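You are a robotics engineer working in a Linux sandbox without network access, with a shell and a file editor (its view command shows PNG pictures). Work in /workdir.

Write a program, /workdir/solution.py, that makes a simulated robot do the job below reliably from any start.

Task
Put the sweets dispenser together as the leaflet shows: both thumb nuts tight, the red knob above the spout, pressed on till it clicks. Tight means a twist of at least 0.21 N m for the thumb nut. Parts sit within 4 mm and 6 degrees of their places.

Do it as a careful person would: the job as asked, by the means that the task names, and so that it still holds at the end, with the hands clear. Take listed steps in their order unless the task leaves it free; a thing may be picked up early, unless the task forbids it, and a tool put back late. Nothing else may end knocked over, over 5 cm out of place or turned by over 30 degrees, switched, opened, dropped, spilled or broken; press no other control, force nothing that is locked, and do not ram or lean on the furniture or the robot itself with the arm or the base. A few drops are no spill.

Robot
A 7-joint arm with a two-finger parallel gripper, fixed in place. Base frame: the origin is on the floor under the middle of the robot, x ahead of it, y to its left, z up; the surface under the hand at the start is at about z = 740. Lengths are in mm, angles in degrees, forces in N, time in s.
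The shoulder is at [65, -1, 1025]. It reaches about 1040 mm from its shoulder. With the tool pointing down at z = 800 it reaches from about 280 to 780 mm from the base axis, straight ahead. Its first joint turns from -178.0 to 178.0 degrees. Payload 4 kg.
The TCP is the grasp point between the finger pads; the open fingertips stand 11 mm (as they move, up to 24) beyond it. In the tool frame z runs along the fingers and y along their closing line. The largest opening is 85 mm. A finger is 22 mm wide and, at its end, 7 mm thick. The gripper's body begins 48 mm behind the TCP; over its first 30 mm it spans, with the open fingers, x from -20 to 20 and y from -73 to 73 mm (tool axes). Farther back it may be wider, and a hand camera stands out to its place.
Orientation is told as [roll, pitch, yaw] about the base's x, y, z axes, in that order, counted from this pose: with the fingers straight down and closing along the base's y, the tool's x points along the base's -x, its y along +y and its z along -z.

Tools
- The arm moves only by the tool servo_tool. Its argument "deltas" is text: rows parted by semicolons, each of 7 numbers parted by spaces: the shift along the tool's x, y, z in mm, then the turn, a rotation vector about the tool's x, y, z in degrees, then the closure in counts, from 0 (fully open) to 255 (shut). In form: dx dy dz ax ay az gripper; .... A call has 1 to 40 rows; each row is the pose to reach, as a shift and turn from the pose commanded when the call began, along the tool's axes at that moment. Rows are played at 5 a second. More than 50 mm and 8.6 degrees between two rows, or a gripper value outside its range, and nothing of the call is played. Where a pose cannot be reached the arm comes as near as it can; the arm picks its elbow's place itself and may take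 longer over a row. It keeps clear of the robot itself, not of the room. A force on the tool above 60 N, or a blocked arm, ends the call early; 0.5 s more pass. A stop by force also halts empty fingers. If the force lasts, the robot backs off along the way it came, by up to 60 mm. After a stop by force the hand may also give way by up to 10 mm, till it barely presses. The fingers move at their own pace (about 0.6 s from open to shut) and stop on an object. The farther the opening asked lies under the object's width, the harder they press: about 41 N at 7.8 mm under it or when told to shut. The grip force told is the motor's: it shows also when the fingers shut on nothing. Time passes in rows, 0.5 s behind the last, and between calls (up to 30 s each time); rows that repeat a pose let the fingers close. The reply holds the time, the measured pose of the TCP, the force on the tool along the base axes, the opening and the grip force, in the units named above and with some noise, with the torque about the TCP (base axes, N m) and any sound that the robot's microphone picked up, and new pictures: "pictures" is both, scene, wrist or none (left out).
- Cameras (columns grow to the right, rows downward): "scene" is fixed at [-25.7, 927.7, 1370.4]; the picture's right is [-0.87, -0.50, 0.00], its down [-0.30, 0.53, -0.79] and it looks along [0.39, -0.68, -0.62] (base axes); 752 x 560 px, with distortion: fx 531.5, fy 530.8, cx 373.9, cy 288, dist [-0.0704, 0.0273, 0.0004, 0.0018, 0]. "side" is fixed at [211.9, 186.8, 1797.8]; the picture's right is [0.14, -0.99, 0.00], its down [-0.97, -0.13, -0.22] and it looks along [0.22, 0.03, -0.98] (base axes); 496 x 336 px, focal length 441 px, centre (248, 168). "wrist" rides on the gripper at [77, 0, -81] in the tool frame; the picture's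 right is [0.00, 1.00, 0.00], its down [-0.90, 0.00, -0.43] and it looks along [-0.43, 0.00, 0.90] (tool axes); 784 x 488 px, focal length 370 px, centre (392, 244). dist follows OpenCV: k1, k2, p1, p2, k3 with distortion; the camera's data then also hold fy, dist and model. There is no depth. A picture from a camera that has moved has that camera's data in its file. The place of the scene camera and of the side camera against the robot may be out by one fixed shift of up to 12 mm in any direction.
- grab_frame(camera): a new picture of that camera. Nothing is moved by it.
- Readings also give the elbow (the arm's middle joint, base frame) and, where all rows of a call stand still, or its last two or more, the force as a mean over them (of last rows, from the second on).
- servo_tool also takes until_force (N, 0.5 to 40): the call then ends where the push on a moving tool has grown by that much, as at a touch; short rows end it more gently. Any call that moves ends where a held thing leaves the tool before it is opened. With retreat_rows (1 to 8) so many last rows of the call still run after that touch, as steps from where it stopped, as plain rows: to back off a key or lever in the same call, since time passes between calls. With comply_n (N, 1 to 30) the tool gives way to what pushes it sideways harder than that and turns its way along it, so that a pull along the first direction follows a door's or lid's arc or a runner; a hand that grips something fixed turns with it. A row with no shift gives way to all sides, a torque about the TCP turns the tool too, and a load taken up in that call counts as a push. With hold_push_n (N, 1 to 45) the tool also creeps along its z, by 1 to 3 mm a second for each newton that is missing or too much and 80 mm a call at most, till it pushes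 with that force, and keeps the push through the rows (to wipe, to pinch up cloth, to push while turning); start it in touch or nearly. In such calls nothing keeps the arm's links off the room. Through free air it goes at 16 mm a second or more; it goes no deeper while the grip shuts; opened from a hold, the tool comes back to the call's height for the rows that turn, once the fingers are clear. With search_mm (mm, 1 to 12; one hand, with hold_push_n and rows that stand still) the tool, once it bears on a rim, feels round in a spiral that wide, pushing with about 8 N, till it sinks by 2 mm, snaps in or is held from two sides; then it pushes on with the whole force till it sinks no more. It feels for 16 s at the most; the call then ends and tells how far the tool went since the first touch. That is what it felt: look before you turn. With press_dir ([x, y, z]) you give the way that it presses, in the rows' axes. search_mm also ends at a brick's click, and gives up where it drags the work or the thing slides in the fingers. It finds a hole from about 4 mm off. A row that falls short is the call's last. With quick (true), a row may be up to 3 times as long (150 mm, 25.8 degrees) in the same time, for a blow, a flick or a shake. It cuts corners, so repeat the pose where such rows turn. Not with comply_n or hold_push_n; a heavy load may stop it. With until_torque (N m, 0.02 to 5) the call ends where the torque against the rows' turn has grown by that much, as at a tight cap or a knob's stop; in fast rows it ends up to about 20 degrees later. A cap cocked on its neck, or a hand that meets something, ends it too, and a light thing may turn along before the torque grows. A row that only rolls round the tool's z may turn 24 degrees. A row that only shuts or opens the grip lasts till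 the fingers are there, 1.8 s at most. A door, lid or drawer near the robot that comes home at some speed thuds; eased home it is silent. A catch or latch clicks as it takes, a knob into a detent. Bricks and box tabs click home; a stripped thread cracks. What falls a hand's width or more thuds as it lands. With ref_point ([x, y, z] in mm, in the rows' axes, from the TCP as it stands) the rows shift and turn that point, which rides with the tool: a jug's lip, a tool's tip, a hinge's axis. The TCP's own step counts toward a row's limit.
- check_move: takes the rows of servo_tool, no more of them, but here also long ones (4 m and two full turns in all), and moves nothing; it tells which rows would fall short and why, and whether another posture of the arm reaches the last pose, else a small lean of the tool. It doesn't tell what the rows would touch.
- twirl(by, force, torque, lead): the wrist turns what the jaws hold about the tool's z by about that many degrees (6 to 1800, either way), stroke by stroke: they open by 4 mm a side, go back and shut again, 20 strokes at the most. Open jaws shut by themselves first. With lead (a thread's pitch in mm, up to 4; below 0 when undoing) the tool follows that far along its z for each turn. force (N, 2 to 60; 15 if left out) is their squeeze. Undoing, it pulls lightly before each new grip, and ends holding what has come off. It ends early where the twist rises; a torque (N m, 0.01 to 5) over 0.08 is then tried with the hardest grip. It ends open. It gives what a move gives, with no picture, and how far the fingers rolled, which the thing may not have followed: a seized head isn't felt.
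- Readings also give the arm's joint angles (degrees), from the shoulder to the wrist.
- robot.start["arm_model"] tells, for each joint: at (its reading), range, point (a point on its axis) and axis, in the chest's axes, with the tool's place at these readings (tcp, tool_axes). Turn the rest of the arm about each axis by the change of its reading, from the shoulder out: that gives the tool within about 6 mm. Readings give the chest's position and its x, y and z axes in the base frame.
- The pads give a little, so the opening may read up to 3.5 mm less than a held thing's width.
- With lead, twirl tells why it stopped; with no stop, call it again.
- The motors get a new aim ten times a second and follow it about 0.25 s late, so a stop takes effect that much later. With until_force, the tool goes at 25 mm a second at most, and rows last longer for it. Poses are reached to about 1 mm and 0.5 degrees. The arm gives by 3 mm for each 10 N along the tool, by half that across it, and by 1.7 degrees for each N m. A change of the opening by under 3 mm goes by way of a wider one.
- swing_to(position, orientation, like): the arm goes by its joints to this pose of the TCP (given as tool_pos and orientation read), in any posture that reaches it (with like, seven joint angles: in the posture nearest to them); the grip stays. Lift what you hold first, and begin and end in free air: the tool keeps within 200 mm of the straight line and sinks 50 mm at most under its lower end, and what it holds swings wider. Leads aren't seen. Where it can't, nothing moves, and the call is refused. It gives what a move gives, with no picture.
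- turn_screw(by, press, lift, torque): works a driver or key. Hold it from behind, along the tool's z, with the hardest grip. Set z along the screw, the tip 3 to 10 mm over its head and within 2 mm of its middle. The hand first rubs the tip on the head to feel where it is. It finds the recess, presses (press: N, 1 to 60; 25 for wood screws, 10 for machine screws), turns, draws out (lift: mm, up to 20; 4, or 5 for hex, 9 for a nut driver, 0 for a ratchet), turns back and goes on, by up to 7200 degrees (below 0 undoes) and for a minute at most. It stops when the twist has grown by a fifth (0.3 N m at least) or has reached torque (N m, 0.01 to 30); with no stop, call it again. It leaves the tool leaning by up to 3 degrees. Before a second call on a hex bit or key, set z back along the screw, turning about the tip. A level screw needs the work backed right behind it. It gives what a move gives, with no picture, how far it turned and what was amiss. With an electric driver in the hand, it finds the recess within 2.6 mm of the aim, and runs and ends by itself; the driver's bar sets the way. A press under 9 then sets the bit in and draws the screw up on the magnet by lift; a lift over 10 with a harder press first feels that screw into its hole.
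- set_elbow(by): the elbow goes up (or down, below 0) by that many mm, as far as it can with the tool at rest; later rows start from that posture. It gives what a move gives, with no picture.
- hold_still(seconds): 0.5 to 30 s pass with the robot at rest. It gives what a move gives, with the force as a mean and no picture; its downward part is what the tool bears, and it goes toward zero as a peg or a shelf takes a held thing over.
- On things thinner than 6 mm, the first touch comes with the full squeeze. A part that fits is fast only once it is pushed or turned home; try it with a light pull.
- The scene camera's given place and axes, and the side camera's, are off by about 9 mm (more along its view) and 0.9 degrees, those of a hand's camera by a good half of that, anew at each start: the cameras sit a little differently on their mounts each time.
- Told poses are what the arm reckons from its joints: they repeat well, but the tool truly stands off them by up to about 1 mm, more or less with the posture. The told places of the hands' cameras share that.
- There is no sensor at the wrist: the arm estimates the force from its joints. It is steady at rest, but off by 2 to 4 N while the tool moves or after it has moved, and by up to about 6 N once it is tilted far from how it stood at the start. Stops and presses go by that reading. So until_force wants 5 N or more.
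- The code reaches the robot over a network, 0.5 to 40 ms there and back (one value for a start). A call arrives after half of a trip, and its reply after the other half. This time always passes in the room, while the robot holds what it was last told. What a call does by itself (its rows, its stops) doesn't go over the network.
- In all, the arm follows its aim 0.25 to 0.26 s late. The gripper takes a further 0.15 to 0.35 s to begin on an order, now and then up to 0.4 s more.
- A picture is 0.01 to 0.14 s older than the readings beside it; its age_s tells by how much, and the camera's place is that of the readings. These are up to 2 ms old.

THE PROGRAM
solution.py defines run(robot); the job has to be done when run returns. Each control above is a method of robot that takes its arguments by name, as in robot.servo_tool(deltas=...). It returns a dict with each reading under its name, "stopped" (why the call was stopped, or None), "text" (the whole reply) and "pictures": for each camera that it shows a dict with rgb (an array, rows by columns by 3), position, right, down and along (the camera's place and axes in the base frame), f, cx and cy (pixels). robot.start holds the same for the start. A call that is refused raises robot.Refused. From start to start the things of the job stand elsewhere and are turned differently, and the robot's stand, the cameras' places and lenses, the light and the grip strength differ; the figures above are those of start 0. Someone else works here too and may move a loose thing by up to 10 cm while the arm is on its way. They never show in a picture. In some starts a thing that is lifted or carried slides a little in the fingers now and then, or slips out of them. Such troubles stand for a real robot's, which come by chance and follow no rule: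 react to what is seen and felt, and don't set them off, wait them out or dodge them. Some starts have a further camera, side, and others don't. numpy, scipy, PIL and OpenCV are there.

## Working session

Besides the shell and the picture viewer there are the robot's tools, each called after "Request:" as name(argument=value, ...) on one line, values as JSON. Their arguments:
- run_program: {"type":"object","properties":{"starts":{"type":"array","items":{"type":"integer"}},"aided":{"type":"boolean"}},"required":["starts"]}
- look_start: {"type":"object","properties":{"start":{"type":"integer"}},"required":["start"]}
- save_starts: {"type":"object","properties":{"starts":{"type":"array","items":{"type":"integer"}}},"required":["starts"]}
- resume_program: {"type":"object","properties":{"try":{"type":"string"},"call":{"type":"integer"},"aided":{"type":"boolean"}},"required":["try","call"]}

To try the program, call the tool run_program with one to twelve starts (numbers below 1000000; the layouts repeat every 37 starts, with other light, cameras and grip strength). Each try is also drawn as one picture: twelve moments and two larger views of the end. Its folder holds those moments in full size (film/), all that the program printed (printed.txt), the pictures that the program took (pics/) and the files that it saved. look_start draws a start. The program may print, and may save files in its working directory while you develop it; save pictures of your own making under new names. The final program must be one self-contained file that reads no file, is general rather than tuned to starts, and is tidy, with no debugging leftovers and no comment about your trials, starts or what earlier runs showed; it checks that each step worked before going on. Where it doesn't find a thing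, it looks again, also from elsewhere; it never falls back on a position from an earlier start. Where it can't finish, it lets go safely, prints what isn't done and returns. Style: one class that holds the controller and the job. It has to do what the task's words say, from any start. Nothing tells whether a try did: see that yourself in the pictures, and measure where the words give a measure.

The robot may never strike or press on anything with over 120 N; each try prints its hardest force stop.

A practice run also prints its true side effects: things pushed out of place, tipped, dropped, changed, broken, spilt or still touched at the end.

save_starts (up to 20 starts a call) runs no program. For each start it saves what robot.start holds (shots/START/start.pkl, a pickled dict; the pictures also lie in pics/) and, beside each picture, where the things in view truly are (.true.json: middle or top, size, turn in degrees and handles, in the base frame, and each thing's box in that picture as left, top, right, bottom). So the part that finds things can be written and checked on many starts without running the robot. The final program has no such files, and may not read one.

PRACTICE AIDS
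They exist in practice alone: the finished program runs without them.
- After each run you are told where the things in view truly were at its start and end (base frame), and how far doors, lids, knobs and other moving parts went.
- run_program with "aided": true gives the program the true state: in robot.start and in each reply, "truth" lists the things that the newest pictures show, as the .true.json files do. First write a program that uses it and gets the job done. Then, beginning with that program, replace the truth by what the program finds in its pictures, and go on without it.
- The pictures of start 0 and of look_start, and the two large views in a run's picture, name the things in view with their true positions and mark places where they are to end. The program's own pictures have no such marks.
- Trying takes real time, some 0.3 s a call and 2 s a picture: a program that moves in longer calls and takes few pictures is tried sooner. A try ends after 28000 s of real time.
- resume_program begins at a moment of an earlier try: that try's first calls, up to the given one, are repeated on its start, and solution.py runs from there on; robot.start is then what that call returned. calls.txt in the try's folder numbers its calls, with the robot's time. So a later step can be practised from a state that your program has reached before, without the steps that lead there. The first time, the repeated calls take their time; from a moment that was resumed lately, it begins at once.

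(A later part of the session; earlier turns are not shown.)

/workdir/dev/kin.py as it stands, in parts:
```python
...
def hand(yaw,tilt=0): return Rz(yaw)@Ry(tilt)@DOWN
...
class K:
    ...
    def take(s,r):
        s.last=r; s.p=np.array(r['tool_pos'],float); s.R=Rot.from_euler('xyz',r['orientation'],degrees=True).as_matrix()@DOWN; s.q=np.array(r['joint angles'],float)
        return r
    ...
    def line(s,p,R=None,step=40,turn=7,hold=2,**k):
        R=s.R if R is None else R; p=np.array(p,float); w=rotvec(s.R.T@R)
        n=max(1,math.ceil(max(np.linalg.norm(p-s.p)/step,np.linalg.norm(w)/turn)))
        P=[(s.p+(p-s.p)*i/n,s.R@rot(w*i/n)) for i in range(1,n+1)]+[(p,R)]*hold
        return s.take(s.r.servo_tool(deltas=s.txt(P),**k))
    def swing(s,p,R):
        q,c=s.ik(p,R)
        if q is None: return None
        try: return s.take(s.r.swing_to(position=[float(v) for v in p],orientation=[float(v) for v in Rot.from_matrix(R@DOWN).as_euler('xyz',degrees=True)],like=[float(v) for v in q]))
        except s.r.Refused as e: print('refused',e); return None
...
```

```bash
cd /workdir && cat > dev/e5.py <<'E'
def run(robot):
    b=K(robot)
    p=np.array([20,560,900.]); R=hand(270)
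    b.swing(p+[0,0,100],R)
    for g in (0,170,250):
        b.g=g; b.line([20,560,775],R,hold=4)
        b.line([20,560,738],R,step=1,hold=0,until_force=5); print(g,b.last['stopped'],b.p,b.last['force'],b.last['gripper_width'])
        if g==0: print(b.last['text'])
        r=b.take(robot.hold_still(seconds=.6)); print('  still',b.p,r['force'])
    b.line([20,560,900],R); b.g=150; b.line(b.p,hold=3)
    r=robot.check_move(deltas='0 0 0 0 0 100 150; 0 0 0 0 0 200 150;0 600 0 0 0 200 150'); print(r)
    r=robot.check_move(deltas='0 0 0 0 0 100 150'); print(r)
    for by in (50,200):
        print('before',b.last['t'],b.last['orientation'],b.last['joint angles'])
        r=b.take(robot.twirl(by=by,force=15,torque=.3,lead=1)); print(r['text'],list(r))
E
cat dev/kin.py dev/e5.py > solution.py
```

```text
(no output)
```

Request:
run_program(starts=[0])

```text
start 0: the program ran to its end; ended at 36 s after 16 calls; force stops 0; side effects: none; picture: runs/010_start0/film.png
truly, at the start (base frame, mm): catch dish middle [351.0, 174.0, 751.0], turned -8.0 degrees; wheel housing middle [431.0, 518.0, 766.0], turned -65.0 degrees; paddle wheel middle [170.0, 634.0, 759.0], turned -57.0 degrees; sweets hopper middle [219.0, 467.0, 797.0], turned -133.0 degrees; hopper baffle middle [614.0, 132.0, 770.0], turned -2.0 degrees; hopper lid middle [558.0, 267.0, 754.0], turned -140.0 degrees; sweets ticket middle [657.0, 18.0, 770.0], turned -52.0 degrees; thumb nut middle [208.0, 301.0, 747.0], turned 92.0 degrees; thumb nut middle [536.0, 23.0, 747.0], turned 78.0 degrees; dispenser knob middle [750.0, 296.0, 752.0], turned -120.0 degrees; dispenser stand middle [393.0, 351.0, 808.0], turned -45.0 degrees
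truly, at the end (base frame, mm): catch dish middle [351.0, 174.0, 751.0], turned -8.0 degrees; wheel housing middle [431.0, 518.0, 766.0], turned -65.0 degrees; paddle wheel middle [170.0, 634.0, 759.0], turned -57.0 degrees; sweets hopper middle [219.0, 467.0, 797.0], turned -133.0 degrees; hopper baffle middle [614.0, 132.0, 770.0], turned -2.0 degrees; hopper lid middle [558.0, 267.0, 754.0], turned -140.0 degrees; sweets ticket middle [657.0, 18.0, 770.0], turned -52.0 degrees; thumb nut middle [208.0, 301.0, 747.0], turned 92.0 degrees; thumb nut middle [536.0, 23.0, 747.0], turned 78.0 degrees; dispenser knob middle [750.0, 296.0, 752.0], turned -120.0 degrees
es on the row's line, as far along as the tool got [ 19.9 559.7 763.4] [0.6, -0.5, 2.3] 28.4
  still [ 19.9 559.9 763.5] [1.1, -0.8, 1.8]
250 stopped in row 15: the force on the tool changed by as much as was asked; the commanded pose now lies on the row's line, as far along as the tool got [ 20.6 559.8 763.5] [1.4, 0.4, 2.7] 0.8
  still [ 20.6 559.8 763.5] [2.2, 0.2, 1.7]
{'stopped': None, 'text': 'would fall short: row 3 (row 3: joint 4 at its end (1 is at the shoulder); short by 111.0 mm and 0.0 degrees; no clear posture reaches the last pose from here; it does with the tool turned by [28.0, -10.0, 0.0] degrees about the base axes)', 'would fall short': 'row 3 (row 3: joint 4 at its end (1 is at the shoulder); short by 111.0 mm and 0.0 degrees; no clear posture reaches the last pose from here; it does with the tool turned by [28.0, -10.0, 0.0] degrees about the base axes)', 'pictures': {}}
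{'stopped': None, 'text': 'every row is in reach', 'every row is in reach': '', 'pictures': {}}
before 31.6 [0.2, -0.1, -90.4] [92.8, 41.2, -2.6, 73.7, 2.1, 65.2, -6.0]
t: 34.3
tool_pos: [18.8, 559.7, 900.1]
orientation: [0.2, -0.1, -90.4]
force: [-0.4, -0.6, 1.3]
mean force: [-0.51, -0.53, 1.25]
ft_torque: [0.14, 0.05, 0.09]
gripper_width: 0.0
finger_force: 32.8
joint angles: [92.8, 41.2, -2.6, 73.7, 2.1, 65.2, -6.0]
elbow: [52.2, 276.9, 1341.9]
chest position: [0.1, 0.1, 1024.8]
chest axes: [[1.0, 0.0, 0.0], [0.0, 1.0, 0.0], [0.0, 0.0, 1.0]]
fingers rolled: 0.0
strokes: 0
stopped: the jaws are shut, and hold nothing ['stopped', 'text', 't', 'tool_pos', 'orientation', 'force', 'mean force', 'ft_torque', 'gripper_width', 'finger_force', 'joint angles', 'elbow', 'chest position', 'chest axes', 'fingers rolled', 'strokes', 'pictures']
before 34.3 [0.2, -0.1, -90.4] [92.8, 41.2, -2.6, 73.7, 2.1, 65.2, -6.0]
t: 36.3
tool_pos: [18.8, 559.7, 900.1]
orientation: [0.2, -0.1, -90.4]
force: [-0.7, -0.8, 1.0]
mean force: [-0.5, -0.48, 1.22]
ft_torque: [0.19, -0.01, 0.07]
gripper_width: 0.0
finger_force: 33.1
joint angles: [92.8, 41.2, -2.6, 73.7, 2.1, 65.2, -6.0]
elbow: [52.2, 276.9, 1341.9]
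chest position: [0.1, 0.1, 1024.8]
chest axes: [[1.0, 0.0, 0.0], [0.0, 1.0, 0.0], [0.0, 0.0, 1.0]]
fingers rolled: 0.0
strokes: 0
stopped: the jaws are shut, and hold nothing ['stopped', 'text', 't', 'tool_pos', 'orientation', 'force', 'mean force', 'ft_torque', 'gripper_width', 'finger_force', 'joint angles', 'elbow', 'chest position', 'chest axes', 'fingers rolled', 'strokes', 'pictures']
```

```bash
cd /workdir; ls -la . dev runs; cat dev/kin.py
```

```text
.:
total 40
drwxr-xr-x  7 agent agent 4096 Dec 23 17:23 .
drwxr-xr-x 22 root  root  4096 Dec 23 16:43 ..
drwxr-xr-x  2 agent agent 4096 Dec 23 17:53 dev
drwxr-xr-x  2 agent agent 4096 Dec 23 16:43 pics
drwxr-xr-x 10 agent agent 4096 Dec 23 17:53 runs
drwxr-xr-x 39 agent agent 4096 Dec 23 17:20 shots
-rw-r--r--  1 agent agent 5345 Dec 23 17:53 solution.py
drwxr-xr-x  3 agent agent 4096 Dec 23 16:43 start0

dev:
total 24424
drwxr-xr-x 2 agent agent    4096 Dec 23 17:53 .
drwxr-xr-x 7 agent agent    4096 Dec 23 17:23 ..
-rw-r--r-- 1 agent agent 1909917 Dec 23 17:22 a.png
-rw-r--r-- 1 agent agent 3399088 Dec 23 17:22 b0.png
-rw-r--r-- 1 agent agent 3311221 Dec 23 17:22 b1.png
-rw-r--r-- 1 agent agent 2989284 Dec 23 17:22 b2.png
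-rw-r--r-- 1 agent agent    2032 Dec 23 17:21 base.py
-rw-r--r-- 1 agent agent     574 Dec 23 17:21 e1.py
-rw-r--r-- 1 agent agent    3362 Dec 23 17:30 e2.py
-rw-r--r-- 1 agent agent    2249 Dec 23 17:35 e3.py
-rw-r--r-- 1 agent agent     867 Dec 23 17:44 e4.py
-rw-r--r-- 1 agent agent     833 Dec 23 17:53 e5.py
-rw-r--r-- 1 agent agent     361 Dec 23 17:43 g1.py
-rw-r--r-- 1 agent agent    1151 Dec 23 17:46 g2.py
-rw-r--r-- 1 agent agent     682 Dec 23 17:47 g3.py
-rw-r--r-- 1 agent agent     626 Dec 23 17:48 g4.py
-rw-r--r-- 1 agent agent     924 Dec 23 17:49 g5.py
-rw-r--r-- 1 agent agent    5820 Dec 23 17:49 geo.py
-rw-r--r-- 1 agent agent    4512 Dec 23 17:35 kin.py
-rw-r--r-- 1 agent agent     785 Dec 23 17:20 lay.py
-rw-r--r-- 1 agent agent 1675617 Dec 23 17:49 m.png
-rw-r--r-- 1 agent agent 2079080 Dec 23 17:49 m1.png
-rw-r--r-- 1 agent agent     835 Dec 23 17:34 mont.py
-rw-r--r-- 1 agent agent     256 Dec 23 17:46 mount9.npy
-rw-r--r-- 1 agent agent     928 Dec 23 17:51 reach.py
-rw-r--r-- 1 agent agent     952 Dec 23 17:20 sheet.py
-rw-r--r-- 1 agent agent 3015680 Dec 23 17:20 sheet0.png
-rw-r--r-- 1 agent agent 3183125 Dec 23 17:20 sheet12.png
-rw-r--r-- 1 agent agent 3003530 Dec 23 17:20 sheet24.png
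-rw-r--r-- 1 agent agent  306440 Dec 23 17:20 sheet36.png
-rw-r--r-- 1 agent agent      61 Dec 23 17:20 stat.py
-rw-r--r-- 1 agent agent     423 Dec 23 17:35 t.py
-rw-r--r-- 1 agent agent    1651 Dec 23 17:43 tri.py
-rw-r--r-- 1 agent agent     533 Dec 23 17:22 v1.py
-rw-r--r-- 1 agent agent    6308 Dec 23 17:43 vis.py

runs:
total 40
drwxr-xr-x 10 agent agent 4096 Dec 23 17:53 .
drwxr-xr-x  7 agent agent 4096 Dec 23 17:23 ..
drwxr-xr-x  3 agent agent 4096 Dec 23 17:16 002_start1
drwxr-xr-x  4 agent agent 4096 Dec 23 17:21 004_start18
drwxr-xr-x  4 agent agent 4096 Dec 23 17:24 005_start18
drwxr-xr-x  4 agent agent 4096 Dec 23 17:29 006_start18
drwxr-xr-x  4 agent agent 4096 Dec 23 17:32 007_start22
drwxr-xr-x  4 agent agent 4096 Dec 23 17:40 008_start17
drwxr-xr-x  4 agent agent 4096 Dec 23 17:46 009_start0
drwxr-xr-x  4 agent agent 4096 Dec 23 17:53 010_start0
import numpy as np, cv2, pickle, math
from scipy.spatial.transform import Rotation as Rot
DOWN=np.diag([-1.,1.,-1.]); UP=np.array([0,0,1.])
def rot(v): return Rot.from_rotvec(v,degrees=True).as_matrix()
def rotvec(R): return Rot.from_matrix(R).as_rotvec(degrees=True)
def Rz(a): return rot([0,0,a])
def Ry(a): return rot([0,a,0])
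def unit(v): v=np.asarray(v,float); return v/np.maximum(np.linalg.norm(v,axis=-1,keepdims=True),1e-12)
def wrap(a,m=360): return (a+m/2)%m-m/2
def hand(yaw,tilt=0): return Rz(yaw)@Ry(tilt)@DOWN
def split(R):
    ax=np.cross(-UP,R[:,2]); lean=unit(ax)*np.degrees(np.arctan2(np.linalg.norm(ax),-R[2,2]))
    M=rot(-lean)@R@DOWN
    return lean,np.degrees(np.arctan2(M[1,0],M[0,0]))
CAM=np.array([77.,0,-81]); ALONG=np.array([-0.4286,0,0.9035])
class K:
    def __init__(s,robot):
        s.r=robot; s.g=0; s.take(robot.start)
        m=robot.start['arm_model']; A=np.array(robot.start['chest axes']).T; c=np.array(robot.start['chest position'])
        s.at=np.array(m['at']); s.lim=np.array(m['range']); s.ax=unit(np.array(m['axis'])@A.T); s.pt=np.array(m['point'])@A.T+c
        s.p0=s.p.copy(); s.R0=s.R.copy()
    def take(s,r):
        s.last=r; s.p=np.array(r['tool_pos'],float); s.R=Rot.from_euler('xyz',r['orientation'],degrees=True).as_matrix()@DOWN; s.q=np.array(r['joint angles'],float)
        return r
    def fk(s,q):
        n=len(q); R=np.tile(np.eye(3),(n,1,1)); t=np.zeros((n,3)); A=np.zeros((n,7,3)); P=np.zeros((n,7,3))
        for i in range(7):
            A[:,i]=R@s.ax[i]; P[:,i]=R@s.pt[i]+t
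            R=R@rot((q[:,i,None]-s.at[i])*s.ax[i]); t=P[:,i]-R@s.pt[i]
        return R@s.p0+t,R@s.R0,A,P
    def ik(s,p,R,swivels=(0,-20,20,-40,40,-60,60),margin=4):
        a,b,c=[np.linalg.norm(v) for v in (s.pt[3]-s.pt[1],s.pt[5]-s.pt[3],s.p0-s.pt[5])]
        v=p-c*R[:,2]-np.r_[s.pt[0,:2],s.pt[1,2]]; L=np.linalg.norm(v)
        if not 235<L<a+b-2: return None,1e9
        u=v/L; n=unit(UP-u*u[2]); al=np.arccos((a*a+L*L-b*b)/(2*a*L)); sw=np.radians(swivels)[:,None]
        e=np.cos(al)*u+np.sin(al)*(np.cos(sw)*n+np.sin(sw)*np.cross(u,n)); f=(v-a*e)/b; y=unit(np.cross(e,f))
        def zyz(M):
            t=np.degrees(np.c_[np.arctan2(M[:,1,2],M[:,0,2]),np.arccos(np.clip(M[:,2,2],-1,1)),np.arctan2(M[:,2,1],-M[:,2,0])])
            return t,t*[1,-1,1]+[180,0,180]
        q4=np.degrees(np.arccos((e*f).sum(1)))[:,None]
        sh=zyz(np.stack([np.cross(y,e),y,e],2)); wr=zyz(np.stack([np.cross(y,f),y,f],1)@R@np.diag([-1.,-1,1]))
        q=wrap(np.vstack([np.c_[i*[1,1,-1],q4,j*[-1,1,-1]] for i in sh for j in wr])); sw=np.tile(np.abs(swivels),4)
        for _ in range(5):
            P,Q,A,X=s.fk(q); err=np.c_[(p-P)/300,np.radians(rotvec(R@Q.transpose(0,2,1)))]
            J=np.concatenate([np.cross(A,P[:,None]-X)/300,A],2)
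            q=wrap(q+np.degrees(J@np.linalg.solve(J.transpose(0,2,1)@J+1e-4*np.eye(6),err[...,None]))[...,0])
        room=np.minimum(q-s.lim[:,0],s.lim[:,1]-q)
        cost=sw+(np.maximum(0,25-room)**2).sum(1)/10+.3*np.abs(q[:,4])+.2*np.abs(q[:,2])
        cost[(room.min(1)<margin)|(np.linalg.norm(err,axis=1)>.01)]=1e9
        k=cost.argmin()
        return (q[k],cost[k]) if cost[k]<1e9 else (None,1e9)
    def txt(s,poses,g=None):
        g=s.g if g is None else g
        return '; '.join('%.2f %.2f %.2f %.3f %.3f %.3f %d'%(*(s.R.T@(p-s.p)),*rotvec(s.R.T@R),g) for p,R in poses)
    def line(s,p,R=None,step=40,turn=7,hold=2,**k):
        R=s.R if R is None else R; p=np.array(p,float); w=rotvec(s.R.T@R)
        n=max(1,math.ceil(max(np.linalg.norm(p-s.p)/step,np.linalg.norm(w)/turn)))
        P=[(s.p+(p-s.p)*i/n,s.R@rot(w*i/n)) for i in range(1,n+1)]+[(p,R)]*hold
        return s.take(s.r.servo_tool(deltas=s.txt(P),**k))
    def swing(s,p,R):
        q,c=s.ik(p,R)
        if q is None: return None
        try: return s.take(s.r.swing_to(position=[float(v) for v in p],orientation=[float(v) for v in Rot.from_matrix(R@DOWN).as_euler('xyz',degrees=True)],like=[float(v) for v in q]))
        except s.r.Refused as e: print('refused',e); return None
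    def snap(s,name,cam='wrist'):
        r=s.take(s.r.grab_frame(camera=cam)) if 0 else s.r.grab_frame(camera=cam)
        d=dict(r['pictures'][cam]); d.update(tool_pos=r.get('tool_pos',s.last['tool_pos']),orientation=r.get('orientation',s.last['orientation']),truth=r.get('truth'),joints=s.q,width=s.last['gripper_width'])
        pickle.dump(d,open(name+'.pkl','wb')); return d
    def campose(s,target,dist,R): return np.array(target,float)-dist*(R@ALONG)-R@CAM
```

```bash
cd /workdir; cat dev/vis.py; cat dev/geo.py; cat dev/lay.py
```

```text
import math, numpy as np, cv2
from scipy.spatial import ConvexHull
from kin import rot,rotvec,Rz,Ry,unit,wrap,UP,DOWN,Rot

def box(x0,x1,y0,y1,z0,z1):
    return np.array([[x,y,z] for x in (x0,x1) for y in (y0,y1) for z in (z0,z1)],float)
def prism(outline,lo,hi,axis=2):
    return np.vstack([np.insert(np.array(outline,float),axis,h,axis=1) for h in (lo,hi)])
def circle(r,x=0,y=0,n=24):
    a=np.arange(n)*2*np.pi/n
    return np.c_[x+r*np.cos(a),y+r*np.sin(a)]
def frame(x,y,wall,z0,z1,cy=0):
    return [s+[0,cy,0] for s in (box(-x,x,-y,wall-y,z0,z1),box(-x,x,y-wall,y,z0,z1),box(-x,wall-x,-y,y,z0,z1),box(x-wall,x,-y,y,z0,z1))]
def both(*solids,axis=0):
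    return [s*np.where(np.arange(3)==axis,k,1) for s in solids for k in (1,-1)]
def bodies(solids):
    planes=[np.unique(ConvexHull(s).equations.round(5),axis=0) for s in solids]
    return np.vstack(planes),np.cumsum([0]+[len(p) for p in planes[:-1]])
def depth(body,P):
    return np.maximum.reduceat(P@body[0][:,:3].T+body[0][:,3],body[1],axis=1).min(1)
def hidden(body,P,eye):
    planes,first=body
    a=P@planes[:,:3].T+planes[:,3]; b=planes[:,:3]@eye+planes[:,3]
    t=a/np.where(np.abs(a-b)<1e-9,1e-9,a-b)
    enter=np.maximum.reduceat(np.where(a>0,np.where(b>0,2,t),0),first,axis=1)
    leave=np.minimum.reduceat(np.where((a<=0)&(b>0),t,1),first,axis=1)
    return (enter<leave).any(1)
def model(solids,lines=(),blank=(),gap=2.5):
    body=bodies(list(solids)+list(blank)); rows=[]; k=0
    for s in solids:
        h=ConvexHull(s)
        for i,(tri,near) in enumerate(zip(h.simplices,h.neighbors)):
            for j in range(3):
                n1,n2=h.equations[i,:3],h.equations[near[j],:3]
                if near[j]>i and n1@n2<.9999:
                    a,b=s[np.delete(tri,j)]; n=max(1,round(np.linalg.norm(b-a)/gap)); k+=1
                    rows+=[np.r_[a+(b-a)*(m+.5)/n,unit(b-a),n1,n2,k] for m in range(n)]
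    rows=np.array(rows); P,T,N1,N2=np.split(rows[:,:12],4,axis=1); ids=rows[:,12]
    a=(np.arange(24)+.37)*np.pi/12
    ring=np.cos(a)[:,None,None]*N1+np.sin(a)[:,None,None]*np.cross(T,N1)
    free=np.array([depth(body,P+.2*r)>1e-3 for r in ring])
    smooth=(N1*N2).sum(1)>.93
    keep=free.any(0)&(smooth|(np.abs(free.sum(0)-12)>1))
    keep[np.setdiff1d(np.arange(len(P)),np.unique(P.round(1),axis=0,return_index=True)[1])]=False
    out=unit((ring*free[...,None]).sum(0))
    m=dict(P=P[keep],T=T[keep],out=out[keep],N1=(N1*smooth[:,None])[keep],N2=(N2*smooth[:,None])[keep],ids=ids[keep],body=body)
    for line in lines:
        for a,b in zip(line,np.roll(line,1,0)):
            n=max(1,round(np.linalg.norm(b-a)/gap)); k+=1
            for key,v in dict(P=a+(b-a)*(np.arange(n)[:,None]+.5)/n,T=np.tile(unit(b-a),(n,1)),out=np.tile(UP,(n,1)),N1=np.zeros((n,3)),N2=np.zeros((n,3)),ids=np.full(n,k)).items():
                m[key]=np.concatenate([m[key],v])
    return m
def flat(outline,z): return np.insert(np.array(outline,float),2,z,axis=1)
def rect(x,y,cy=0): return np.array([[-x,-y],[x,-y],[x,y],[-x,y]])+[0,cy]
def pose(p=(0,0,0),R=np.eye(3)):
    M=np.eye(4); M[:3,:3]=R; M[:3,3]=p; return M
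def apply(M,P): return np.asarray(P,float)@M[:3,:3].T+M[:3,3]
inv=np.linalg.inv
def project(v,P):
    X=apply(inv(v['cam']),P); return X[...,:2]/np.maximum(X[...,2:],1)*v['f']+v['c']
def sample(im,uv):
    u=uv.reshape(len(uv),-1,2).astype(np.float32)
    return cv2.remap(im,u,None,cv2.INTER_LINEAR,borderMode=cv2.BORDER_REPLICATE).reshape(uv.shape[:-1]+im.shape[2:])
def seen(v,m,M,others=(),border=4):
    eye=apply(inv(M),v['cam'][:3,3]); ray=eye-m['P']
    ok=((ray*m['N1']).sum(1)*(ray*m['N2']).sum(1)<=0)&(np.abs((unit(ray)*m['T']).sum(1))<.95)
    uv=project(v,apply(M,m['P'])); h,w=v['im'].shape[:2]
    ok&=(uv>border).all(1)&(uv<[w-border,h-border]).all(1)&((apply(M,m['P'])-v['cam'][:3,3])@v['cam'][:3,2]>20)
    i=np.flatnonzero(ok); Q=m['P'][i]+.4*m['out'][i]
    ok=~hidden(m['body'],Q,eye)
    for body,N in others:
        ok&=~hidden(body,apply(inv(N)@M,Q),apply(inv(N),v['cam'][:3,3]))
    return i[ok]
def match(v,P,T,reach):
    uv=project(v,P); t=unit(project(v,P+T*.1)-uv); n=t[:,::-1]*[1,-1]
    s=np.arange(-reach-1.5,reach+1.6,.5)
    prof=sum(sample(v['im'],uv[:,None]+s[:,None]*n[:,None]+k*t[:,None]) for k in (-1.5,0,1.5))/3
    g=np.linalg.norm(prof[:,2:]-prof[:,:-2],axis=2); s=s[1:-1]
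    peak=(g[:,1:-1]>=g[:,:-2])&(g[:,1:-1]>g[:,2:])
    score=peak*np.minimum(g[:,1:-1],30)*np.exp(-.5*(s[1:-1]/(.6*reach))**2)
    k=score.argmax(1)+1; r=np.arange(len(P)); a,b,c=g[r,k-1],g[r,k],g[r,k+1]
    off=s[k]+.25*(a-c)/np.minimum(a-2*b+c,-1e-6)
    weight=np.clip((b-3)/12,0,1)*(score.max(1)>0)
    X=apply(inv(v['cam']),P); nf=n*v['f']
    grad=(np.c_[nf,-(nf*X[:,:2]).sum(1)/X[:,2]]/X[:,2:])@v['cam'][:3,:3].T
    return np.where(weight>0,off,0),weight,grad
def mkview(d,mount=np.eye(4)):
    U,_,V=np.linalg.svd(np.c_[d['right'],d['down'],d['along']])
    told=pose(d['position'],U@V)
    v=dict(told=told,cam=told@mount,f=np.array([d['f'],d.get('fy',d['f'])]),c=np.array([d['cx'],d['cy']])-.5,rgb=d['rgb'])
    im=d['rgb'].astype(np.float32); im*=130/np.median(im.mean(2)); v['im']=cv2.GaussianBlur(im,(0,0),.7)
    if 'tool_pos' in d: v['tool']=pose(d['tool_pos'],Rot.from_euler('xyz',d['orientation'],degrees=True).as_matrix()@DOWN)
    return v
def overlay(v,items,scale=3,crop=True,flip=True):
    im=cv2.resize(np.clip(v['rgb']*(150/np.median(v['rgb'])),0,255).astype(np.uint8),None,fx=scale,fy=scale,interpolation=cv2.INTER_CUBIC); al=[]
    for m,M in items:
        uv=(project(v,apply(M,m['P'][seen(v,m,M)]))+.5)*scale-.5; al.append(uv)
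        for u in uv: cv2.circle(im,tuple(np.round(u*16).astype(int)),14,(255,0,255),-1,cv2.LINE_AA,4)
    if crop:
        al=np.vstack(al); a=np.maximum(al.min(0)-25,0).astype(int); b=(al.max(0)+25).astype(int); im=im[a[1]:b[1],a[0]:b[0]]
    return im[::-1,::-1] if flip else im
def sheet(ims,out,W=1900):
    rows=[[]]
    for im in ims:
        if sum(i.shape[1] for i in rows[-1])+im.shape[1]>W and rows[-1]: rows.append([])
        rows[-1].append(im)
    R=[]
    for r in rows:
        h=max(i.shape[0] for i in r); x=np.hstack([np.pad(i,((0,h-i.shape[0]),(0,0),(0,0))) for i in r]); R.append(x)
    w=max(r.shape[1] for r in R)
    cv2.imwrite(out,np.vstack([np.pad(r,((0,0),(0,w-r.shape[1]),(0,0))) for r in R])[...,::-1])
import sys,pickle,glob; sys.path.insert(0,'/workdir/dev')
from vis import *
from scipy.spatial import cKDTree
def step(M,d): return pose(M[:3,3]+d[:3],rot(np.degrees(d[3:]))@M[:3,:3])
def joint(items,mount,reaches,fitcam=True,lens=False,fixed=(),verbose=True,lensv=None):
    """items: dict(build,dims,M,views,free(6 sigmas),tool)"""
    lensv=np.zeros(3) if lensv is None else lensv
    for reach in reaches:
        cols=9; J=[];r=[];W=[]; 
        for it in items:
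            it['c0']=cols; it['keys']=[k for k in it['dims'] if k not in fixed and reach<=3]; cols+=6+len(it['keys'])
        prior=np.full(cols,1e-2); prior[:6]=[1e-3]*3+[1]*3 if fitcam else 1e12; prior[6:9]=1e-3 if lens else 1e12
        for it in items:
            m=it['m']=it['build'](**it['dims']); D=[]
            for k in it['keys']:
                m2=it['build'](**{**it['dims'],k:it['dims'][k]+.01}); dd,i=cKDTree(m2['P']).query(m['P']); D.append(np.where(dd[:,None]<.06,(m2['P'][i]-m['P'])/.01,0))
            prior[it['c0']:it['c0']+6]=np.where(np.array(it['free'])>0,1e-3,1e12); prior[it['c0']+6:it['c0']+6+len(D)]=2
            it['res']=[]
            for v in it['views']:
                v.setdefault('f0',v['f'].copy()); v.setdefault('cc0',v['c'].copy()); v['f']=v['f0']+lensv[0]; v['c']=v['cc0']+lensv[1:]
                v['cam']=v['told']@mount; B=v['tool'] if it.get('tool') else np.eye(4); M=B@it['M']
                i=seen(v,m,M,[] if it.get('tool') else [(FING,v['tool'])]); P=apply(M,m['P'][i])
                if len(i)<3: continue
                off,w,g=match(v,P,m['T'][i]@M[:3,:3].T,reach)
                j=np.zeros((len(i),cols)); Rc=v['told'][:3,:3]
                j[:,:3]=-g@Rc; j[:,3:6]=-np.cross(P-v['cam'][:3,3],g)@Rc
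                uv=project(v,P); t=unit(project(v,P+m['T'][i]@M[:3,:3].T*.1)-uv); n=t[:,::-1]*[1,-1]
                j[:,6]=((uv-v['c'])/v['f']*n).sum(1); j[:,7:9]=n
                c=it['c0']; j[:,c:c+3]=g@B[:3,:3]; j[:,c+3:c+6]=np.cross(P-M[:3,3],g)@B[:3,:3]
                for k,d in enumerate(D): j[:,c+6+k]=(g*(d[i]@M[:3,:3].T)).sum(1)
                J.append(j); r.append(off); W.append(w*it.get('w',1)); it['res'].append(np.median(np.abs(off[w>.3])) if (w>.3).any() else -1)
        J=np.vstack(J); r=np.concatenate(r); W=np.concatenate(W); x=np.zeros(cols)
        for _ in range(6):
            w=W/(1+((r-J@x)/(.25*reach))**2); x=np.linalg.solve((J*w[:,None]).T@J+np.diag(prior),J.T@(w*r))
        mount=step(mount,x[:6]); lensv=lensv+x[6:9]
        for it in items:
            c=it['c0']; it['M']=step(it['M'],x[c:c+6])
            for k,key in enumerate(it['keys']): it['dims'][key]+=x[c+6+k]
    if verbose:
        print('mount',mount[:3,3].round(2),rotvec(mount[:3,:3]).round(2),'lens',lensv.round(2))
        for it in items: print(it['build'].__name__,it['M'][:3,3].round(1),rotvec(it['M'][:3,:3]).round(1),{k:round(float(x),1) for k,x in it['dims'].items()},'res',np.round(it['res'],2))
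    return mount
FING=bodies(both(np.vstack([box(-13,13,40,53,5,14),box(-15,15,40,78,-50,-20)]),box(-22,22,0,78,-90,-35),axis=1))
from vis import seen as _seen
def stand(px=115,y0=-131,y1=46,pz=8,b=40,bz=76,pk=30.5,pkz=70,fx=49.5,fy=29.5,fc=-99,fw=3,fz=12,sx=96,pr=8,pt=124,sr=3,st=136,bl=39,dk=20):
    return model([box(-px,px,y0,y1,0,pz),box(-bl,bl,-bl,bl,pz,pkz),*frame(b,b,b-pk,pkz,bz),*frame(fx,fy,fw,pz,fz,fc),*both(prism(circle(pr,sx),pz,pt),prism(circle(sr,sx),pt,st))],blank=[box(-22,22,-70,-38,35,62)],lines=[flat(rect(dk,dk),pkz)])
import inspect
def dims(f): return {k:float(p.default) for k,p in inspect.signature(f).parameters.items()}
def load(pat): return [dict(mkview(pickle.load(open(f,'rb'))),name=f) for f in sorted(glob.glob(pat))]
def pads(w=42.6,t=6.5,x0=-11,x1=11,tip=6,ln=37.5,y=0):
    return model([s+[0,y,0] for s in both(box(x0,x1,w,w+t,tip-ln,tip),axis=1)],gap=1.5)
SD=dict(px=115,y0=-132.6,y1=44.4,pz=10,b=40.6,bz=79.6,pk=31.9,pkz=69.4,fx=50.5,fy=30.5,fc=-99.4,fw=3,fz=14,sx=98.5,pr=8,pt=125,sr=3,st=136,bl=40,dk=20)
def rounded(x,y,r):
    a=np.arange(7)*np.pi/12; q=np.c_[x-r+r*np.cos(a),y-r+r*np.sin(a)]
    return np.vstack([q,q[::-1]*[-1,1],-q,q[::-1]*[1,-1]])
def dish(x=45,y=25.5,r=10,h=22,z0=1.5,w=2):
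    return model([prism(rounded(x,y,r),z0,h)],lines=[flat(rounded(x-w,y-w,r-w),h)])
def housing(a=29,i=25,h=53,s=4.7,sz=28,c=4.5,cz=6,f=2,fz=6):
    side=prism([[i,0],[a,0],[a,h],[i+f,h],[i,h-fz]],-a,a,1)
    front=prism([[s,0],[i,0],[i,h],[s+c,h],[s,h-cz]],i,a,1)
    return model(both(side,*both(front,axis=1))+both(box(-s-1,s+1,i,a,0,sz),axis=1))
def wheel(r=21,t=1.5,l=22.5,c=3,sr=4,a=-54,b=31):
    blade=prism([[-r,c-l],[c-r,-l],[r-c,-l],[r,c-l],[r,l-c],[r-c,l],[c-r,l],[-r,l-c]],-t,t)
    return model([blade@Ry(k) for k in (0,60,120)]+[np.vstack([prism(circle(sr),a+2,b,1),prism(circle(sr-1.5),a,a+2,1)])])
def hopper(c=26,cw=3,ch=12,wx=110,wy=20,w0=6,w1=10,hx=98.5,hr=4,tx=55,ty=29,tz=115,tw=3,l0=41,l1=51,ly=12,lz0=42,lz1=46):
    return model(frame(c,c,cw,0,ch)+both(box(c,wx,-wy,wy,w0,w1),box(l0,l1,-ly,ly,lz0,lz1)),lines=[flat(circle(hr,k*hx,n=16),w1) for k in (1,-1)]+[flat(rect(tx,ty),tz),flat(rect(tx-tw,ty-tw),tz)])
def baffle(x=20,y=24.5,e=2,p=14,ax=50.5,ay=5,a0=4,a1=8,sr=3.5,hx=6,hy=12,h0=38,h1=60):
    return model([prism([[-x,0],[x,0],[x,e],[0,p],[-x,e]],-y,y,1),box(-ax,ax,-ay,ay,a0,a1),prism(circle(sr),5,h0+1),box(-hx,hx,-hy,hy,h0,h1)])
def lid(x=57,y=31,z0=10,z1=13,rx=40,ry=6.5,w=3.5,h=28):
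    return model([box(-x,x,-y,y,z0,z1)]+frame(rx,ry,w,z1,h))
def nut(r=13.7,z0=5,z1=13.5,rt=12,h=15,hr=3,br=10):
    return model([prism(circle(r),z0,z1),prism(circle(br),0,z0)],lines=[flat(circle(hr,n=12),h)])
def knob(r=16.7,z0=0.5,h=23.5): return model([prism(circle(r),z0,h)])
def ticket(x=35,t=1.5,h=50): return model([box(-x,x,-t,t,0,h)])
def rest(x=30,y=18,h=16,s=2.5): return model(both(box(-x,x,s,y,0,h),axis=1))
import pickle,json,glob,numpy as np,cv2,os
def truth(s):
    T={}
    for f in glob.glob(f'/workdir/shots/{s}/pics/*.true.json'):
        for t in json.load(open(f))['things']:
            T[(t['name'],tuple(t['centre']))]=t
    return [T[k] for k in sorted(T)]
if __name__=='__main__':
  for s in range(37):
    T=truth(s)
    g=lambda n:[(t['centre'],t['yaw'],t['size']) for t in T if t['name']==n]
    print(s,len(T),g('dispenser stand'),g('leaflet'), 'maxr',max((round(np.hypot(*t['centre'][:2])),t['name']) for t in T if t['name']!='leaflet'),'minr',min((round(np.hypot(*t['centre'][:2])),t['name']) for t in T))
  S={}
  for s in range(37):
    for t in truth(s): S.setdefault(t['name'],set()).add((tuple(t['size']),t['tilt'],tuple(t['foot_top_z'])))
  for k in S: print(k,S[k])
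```

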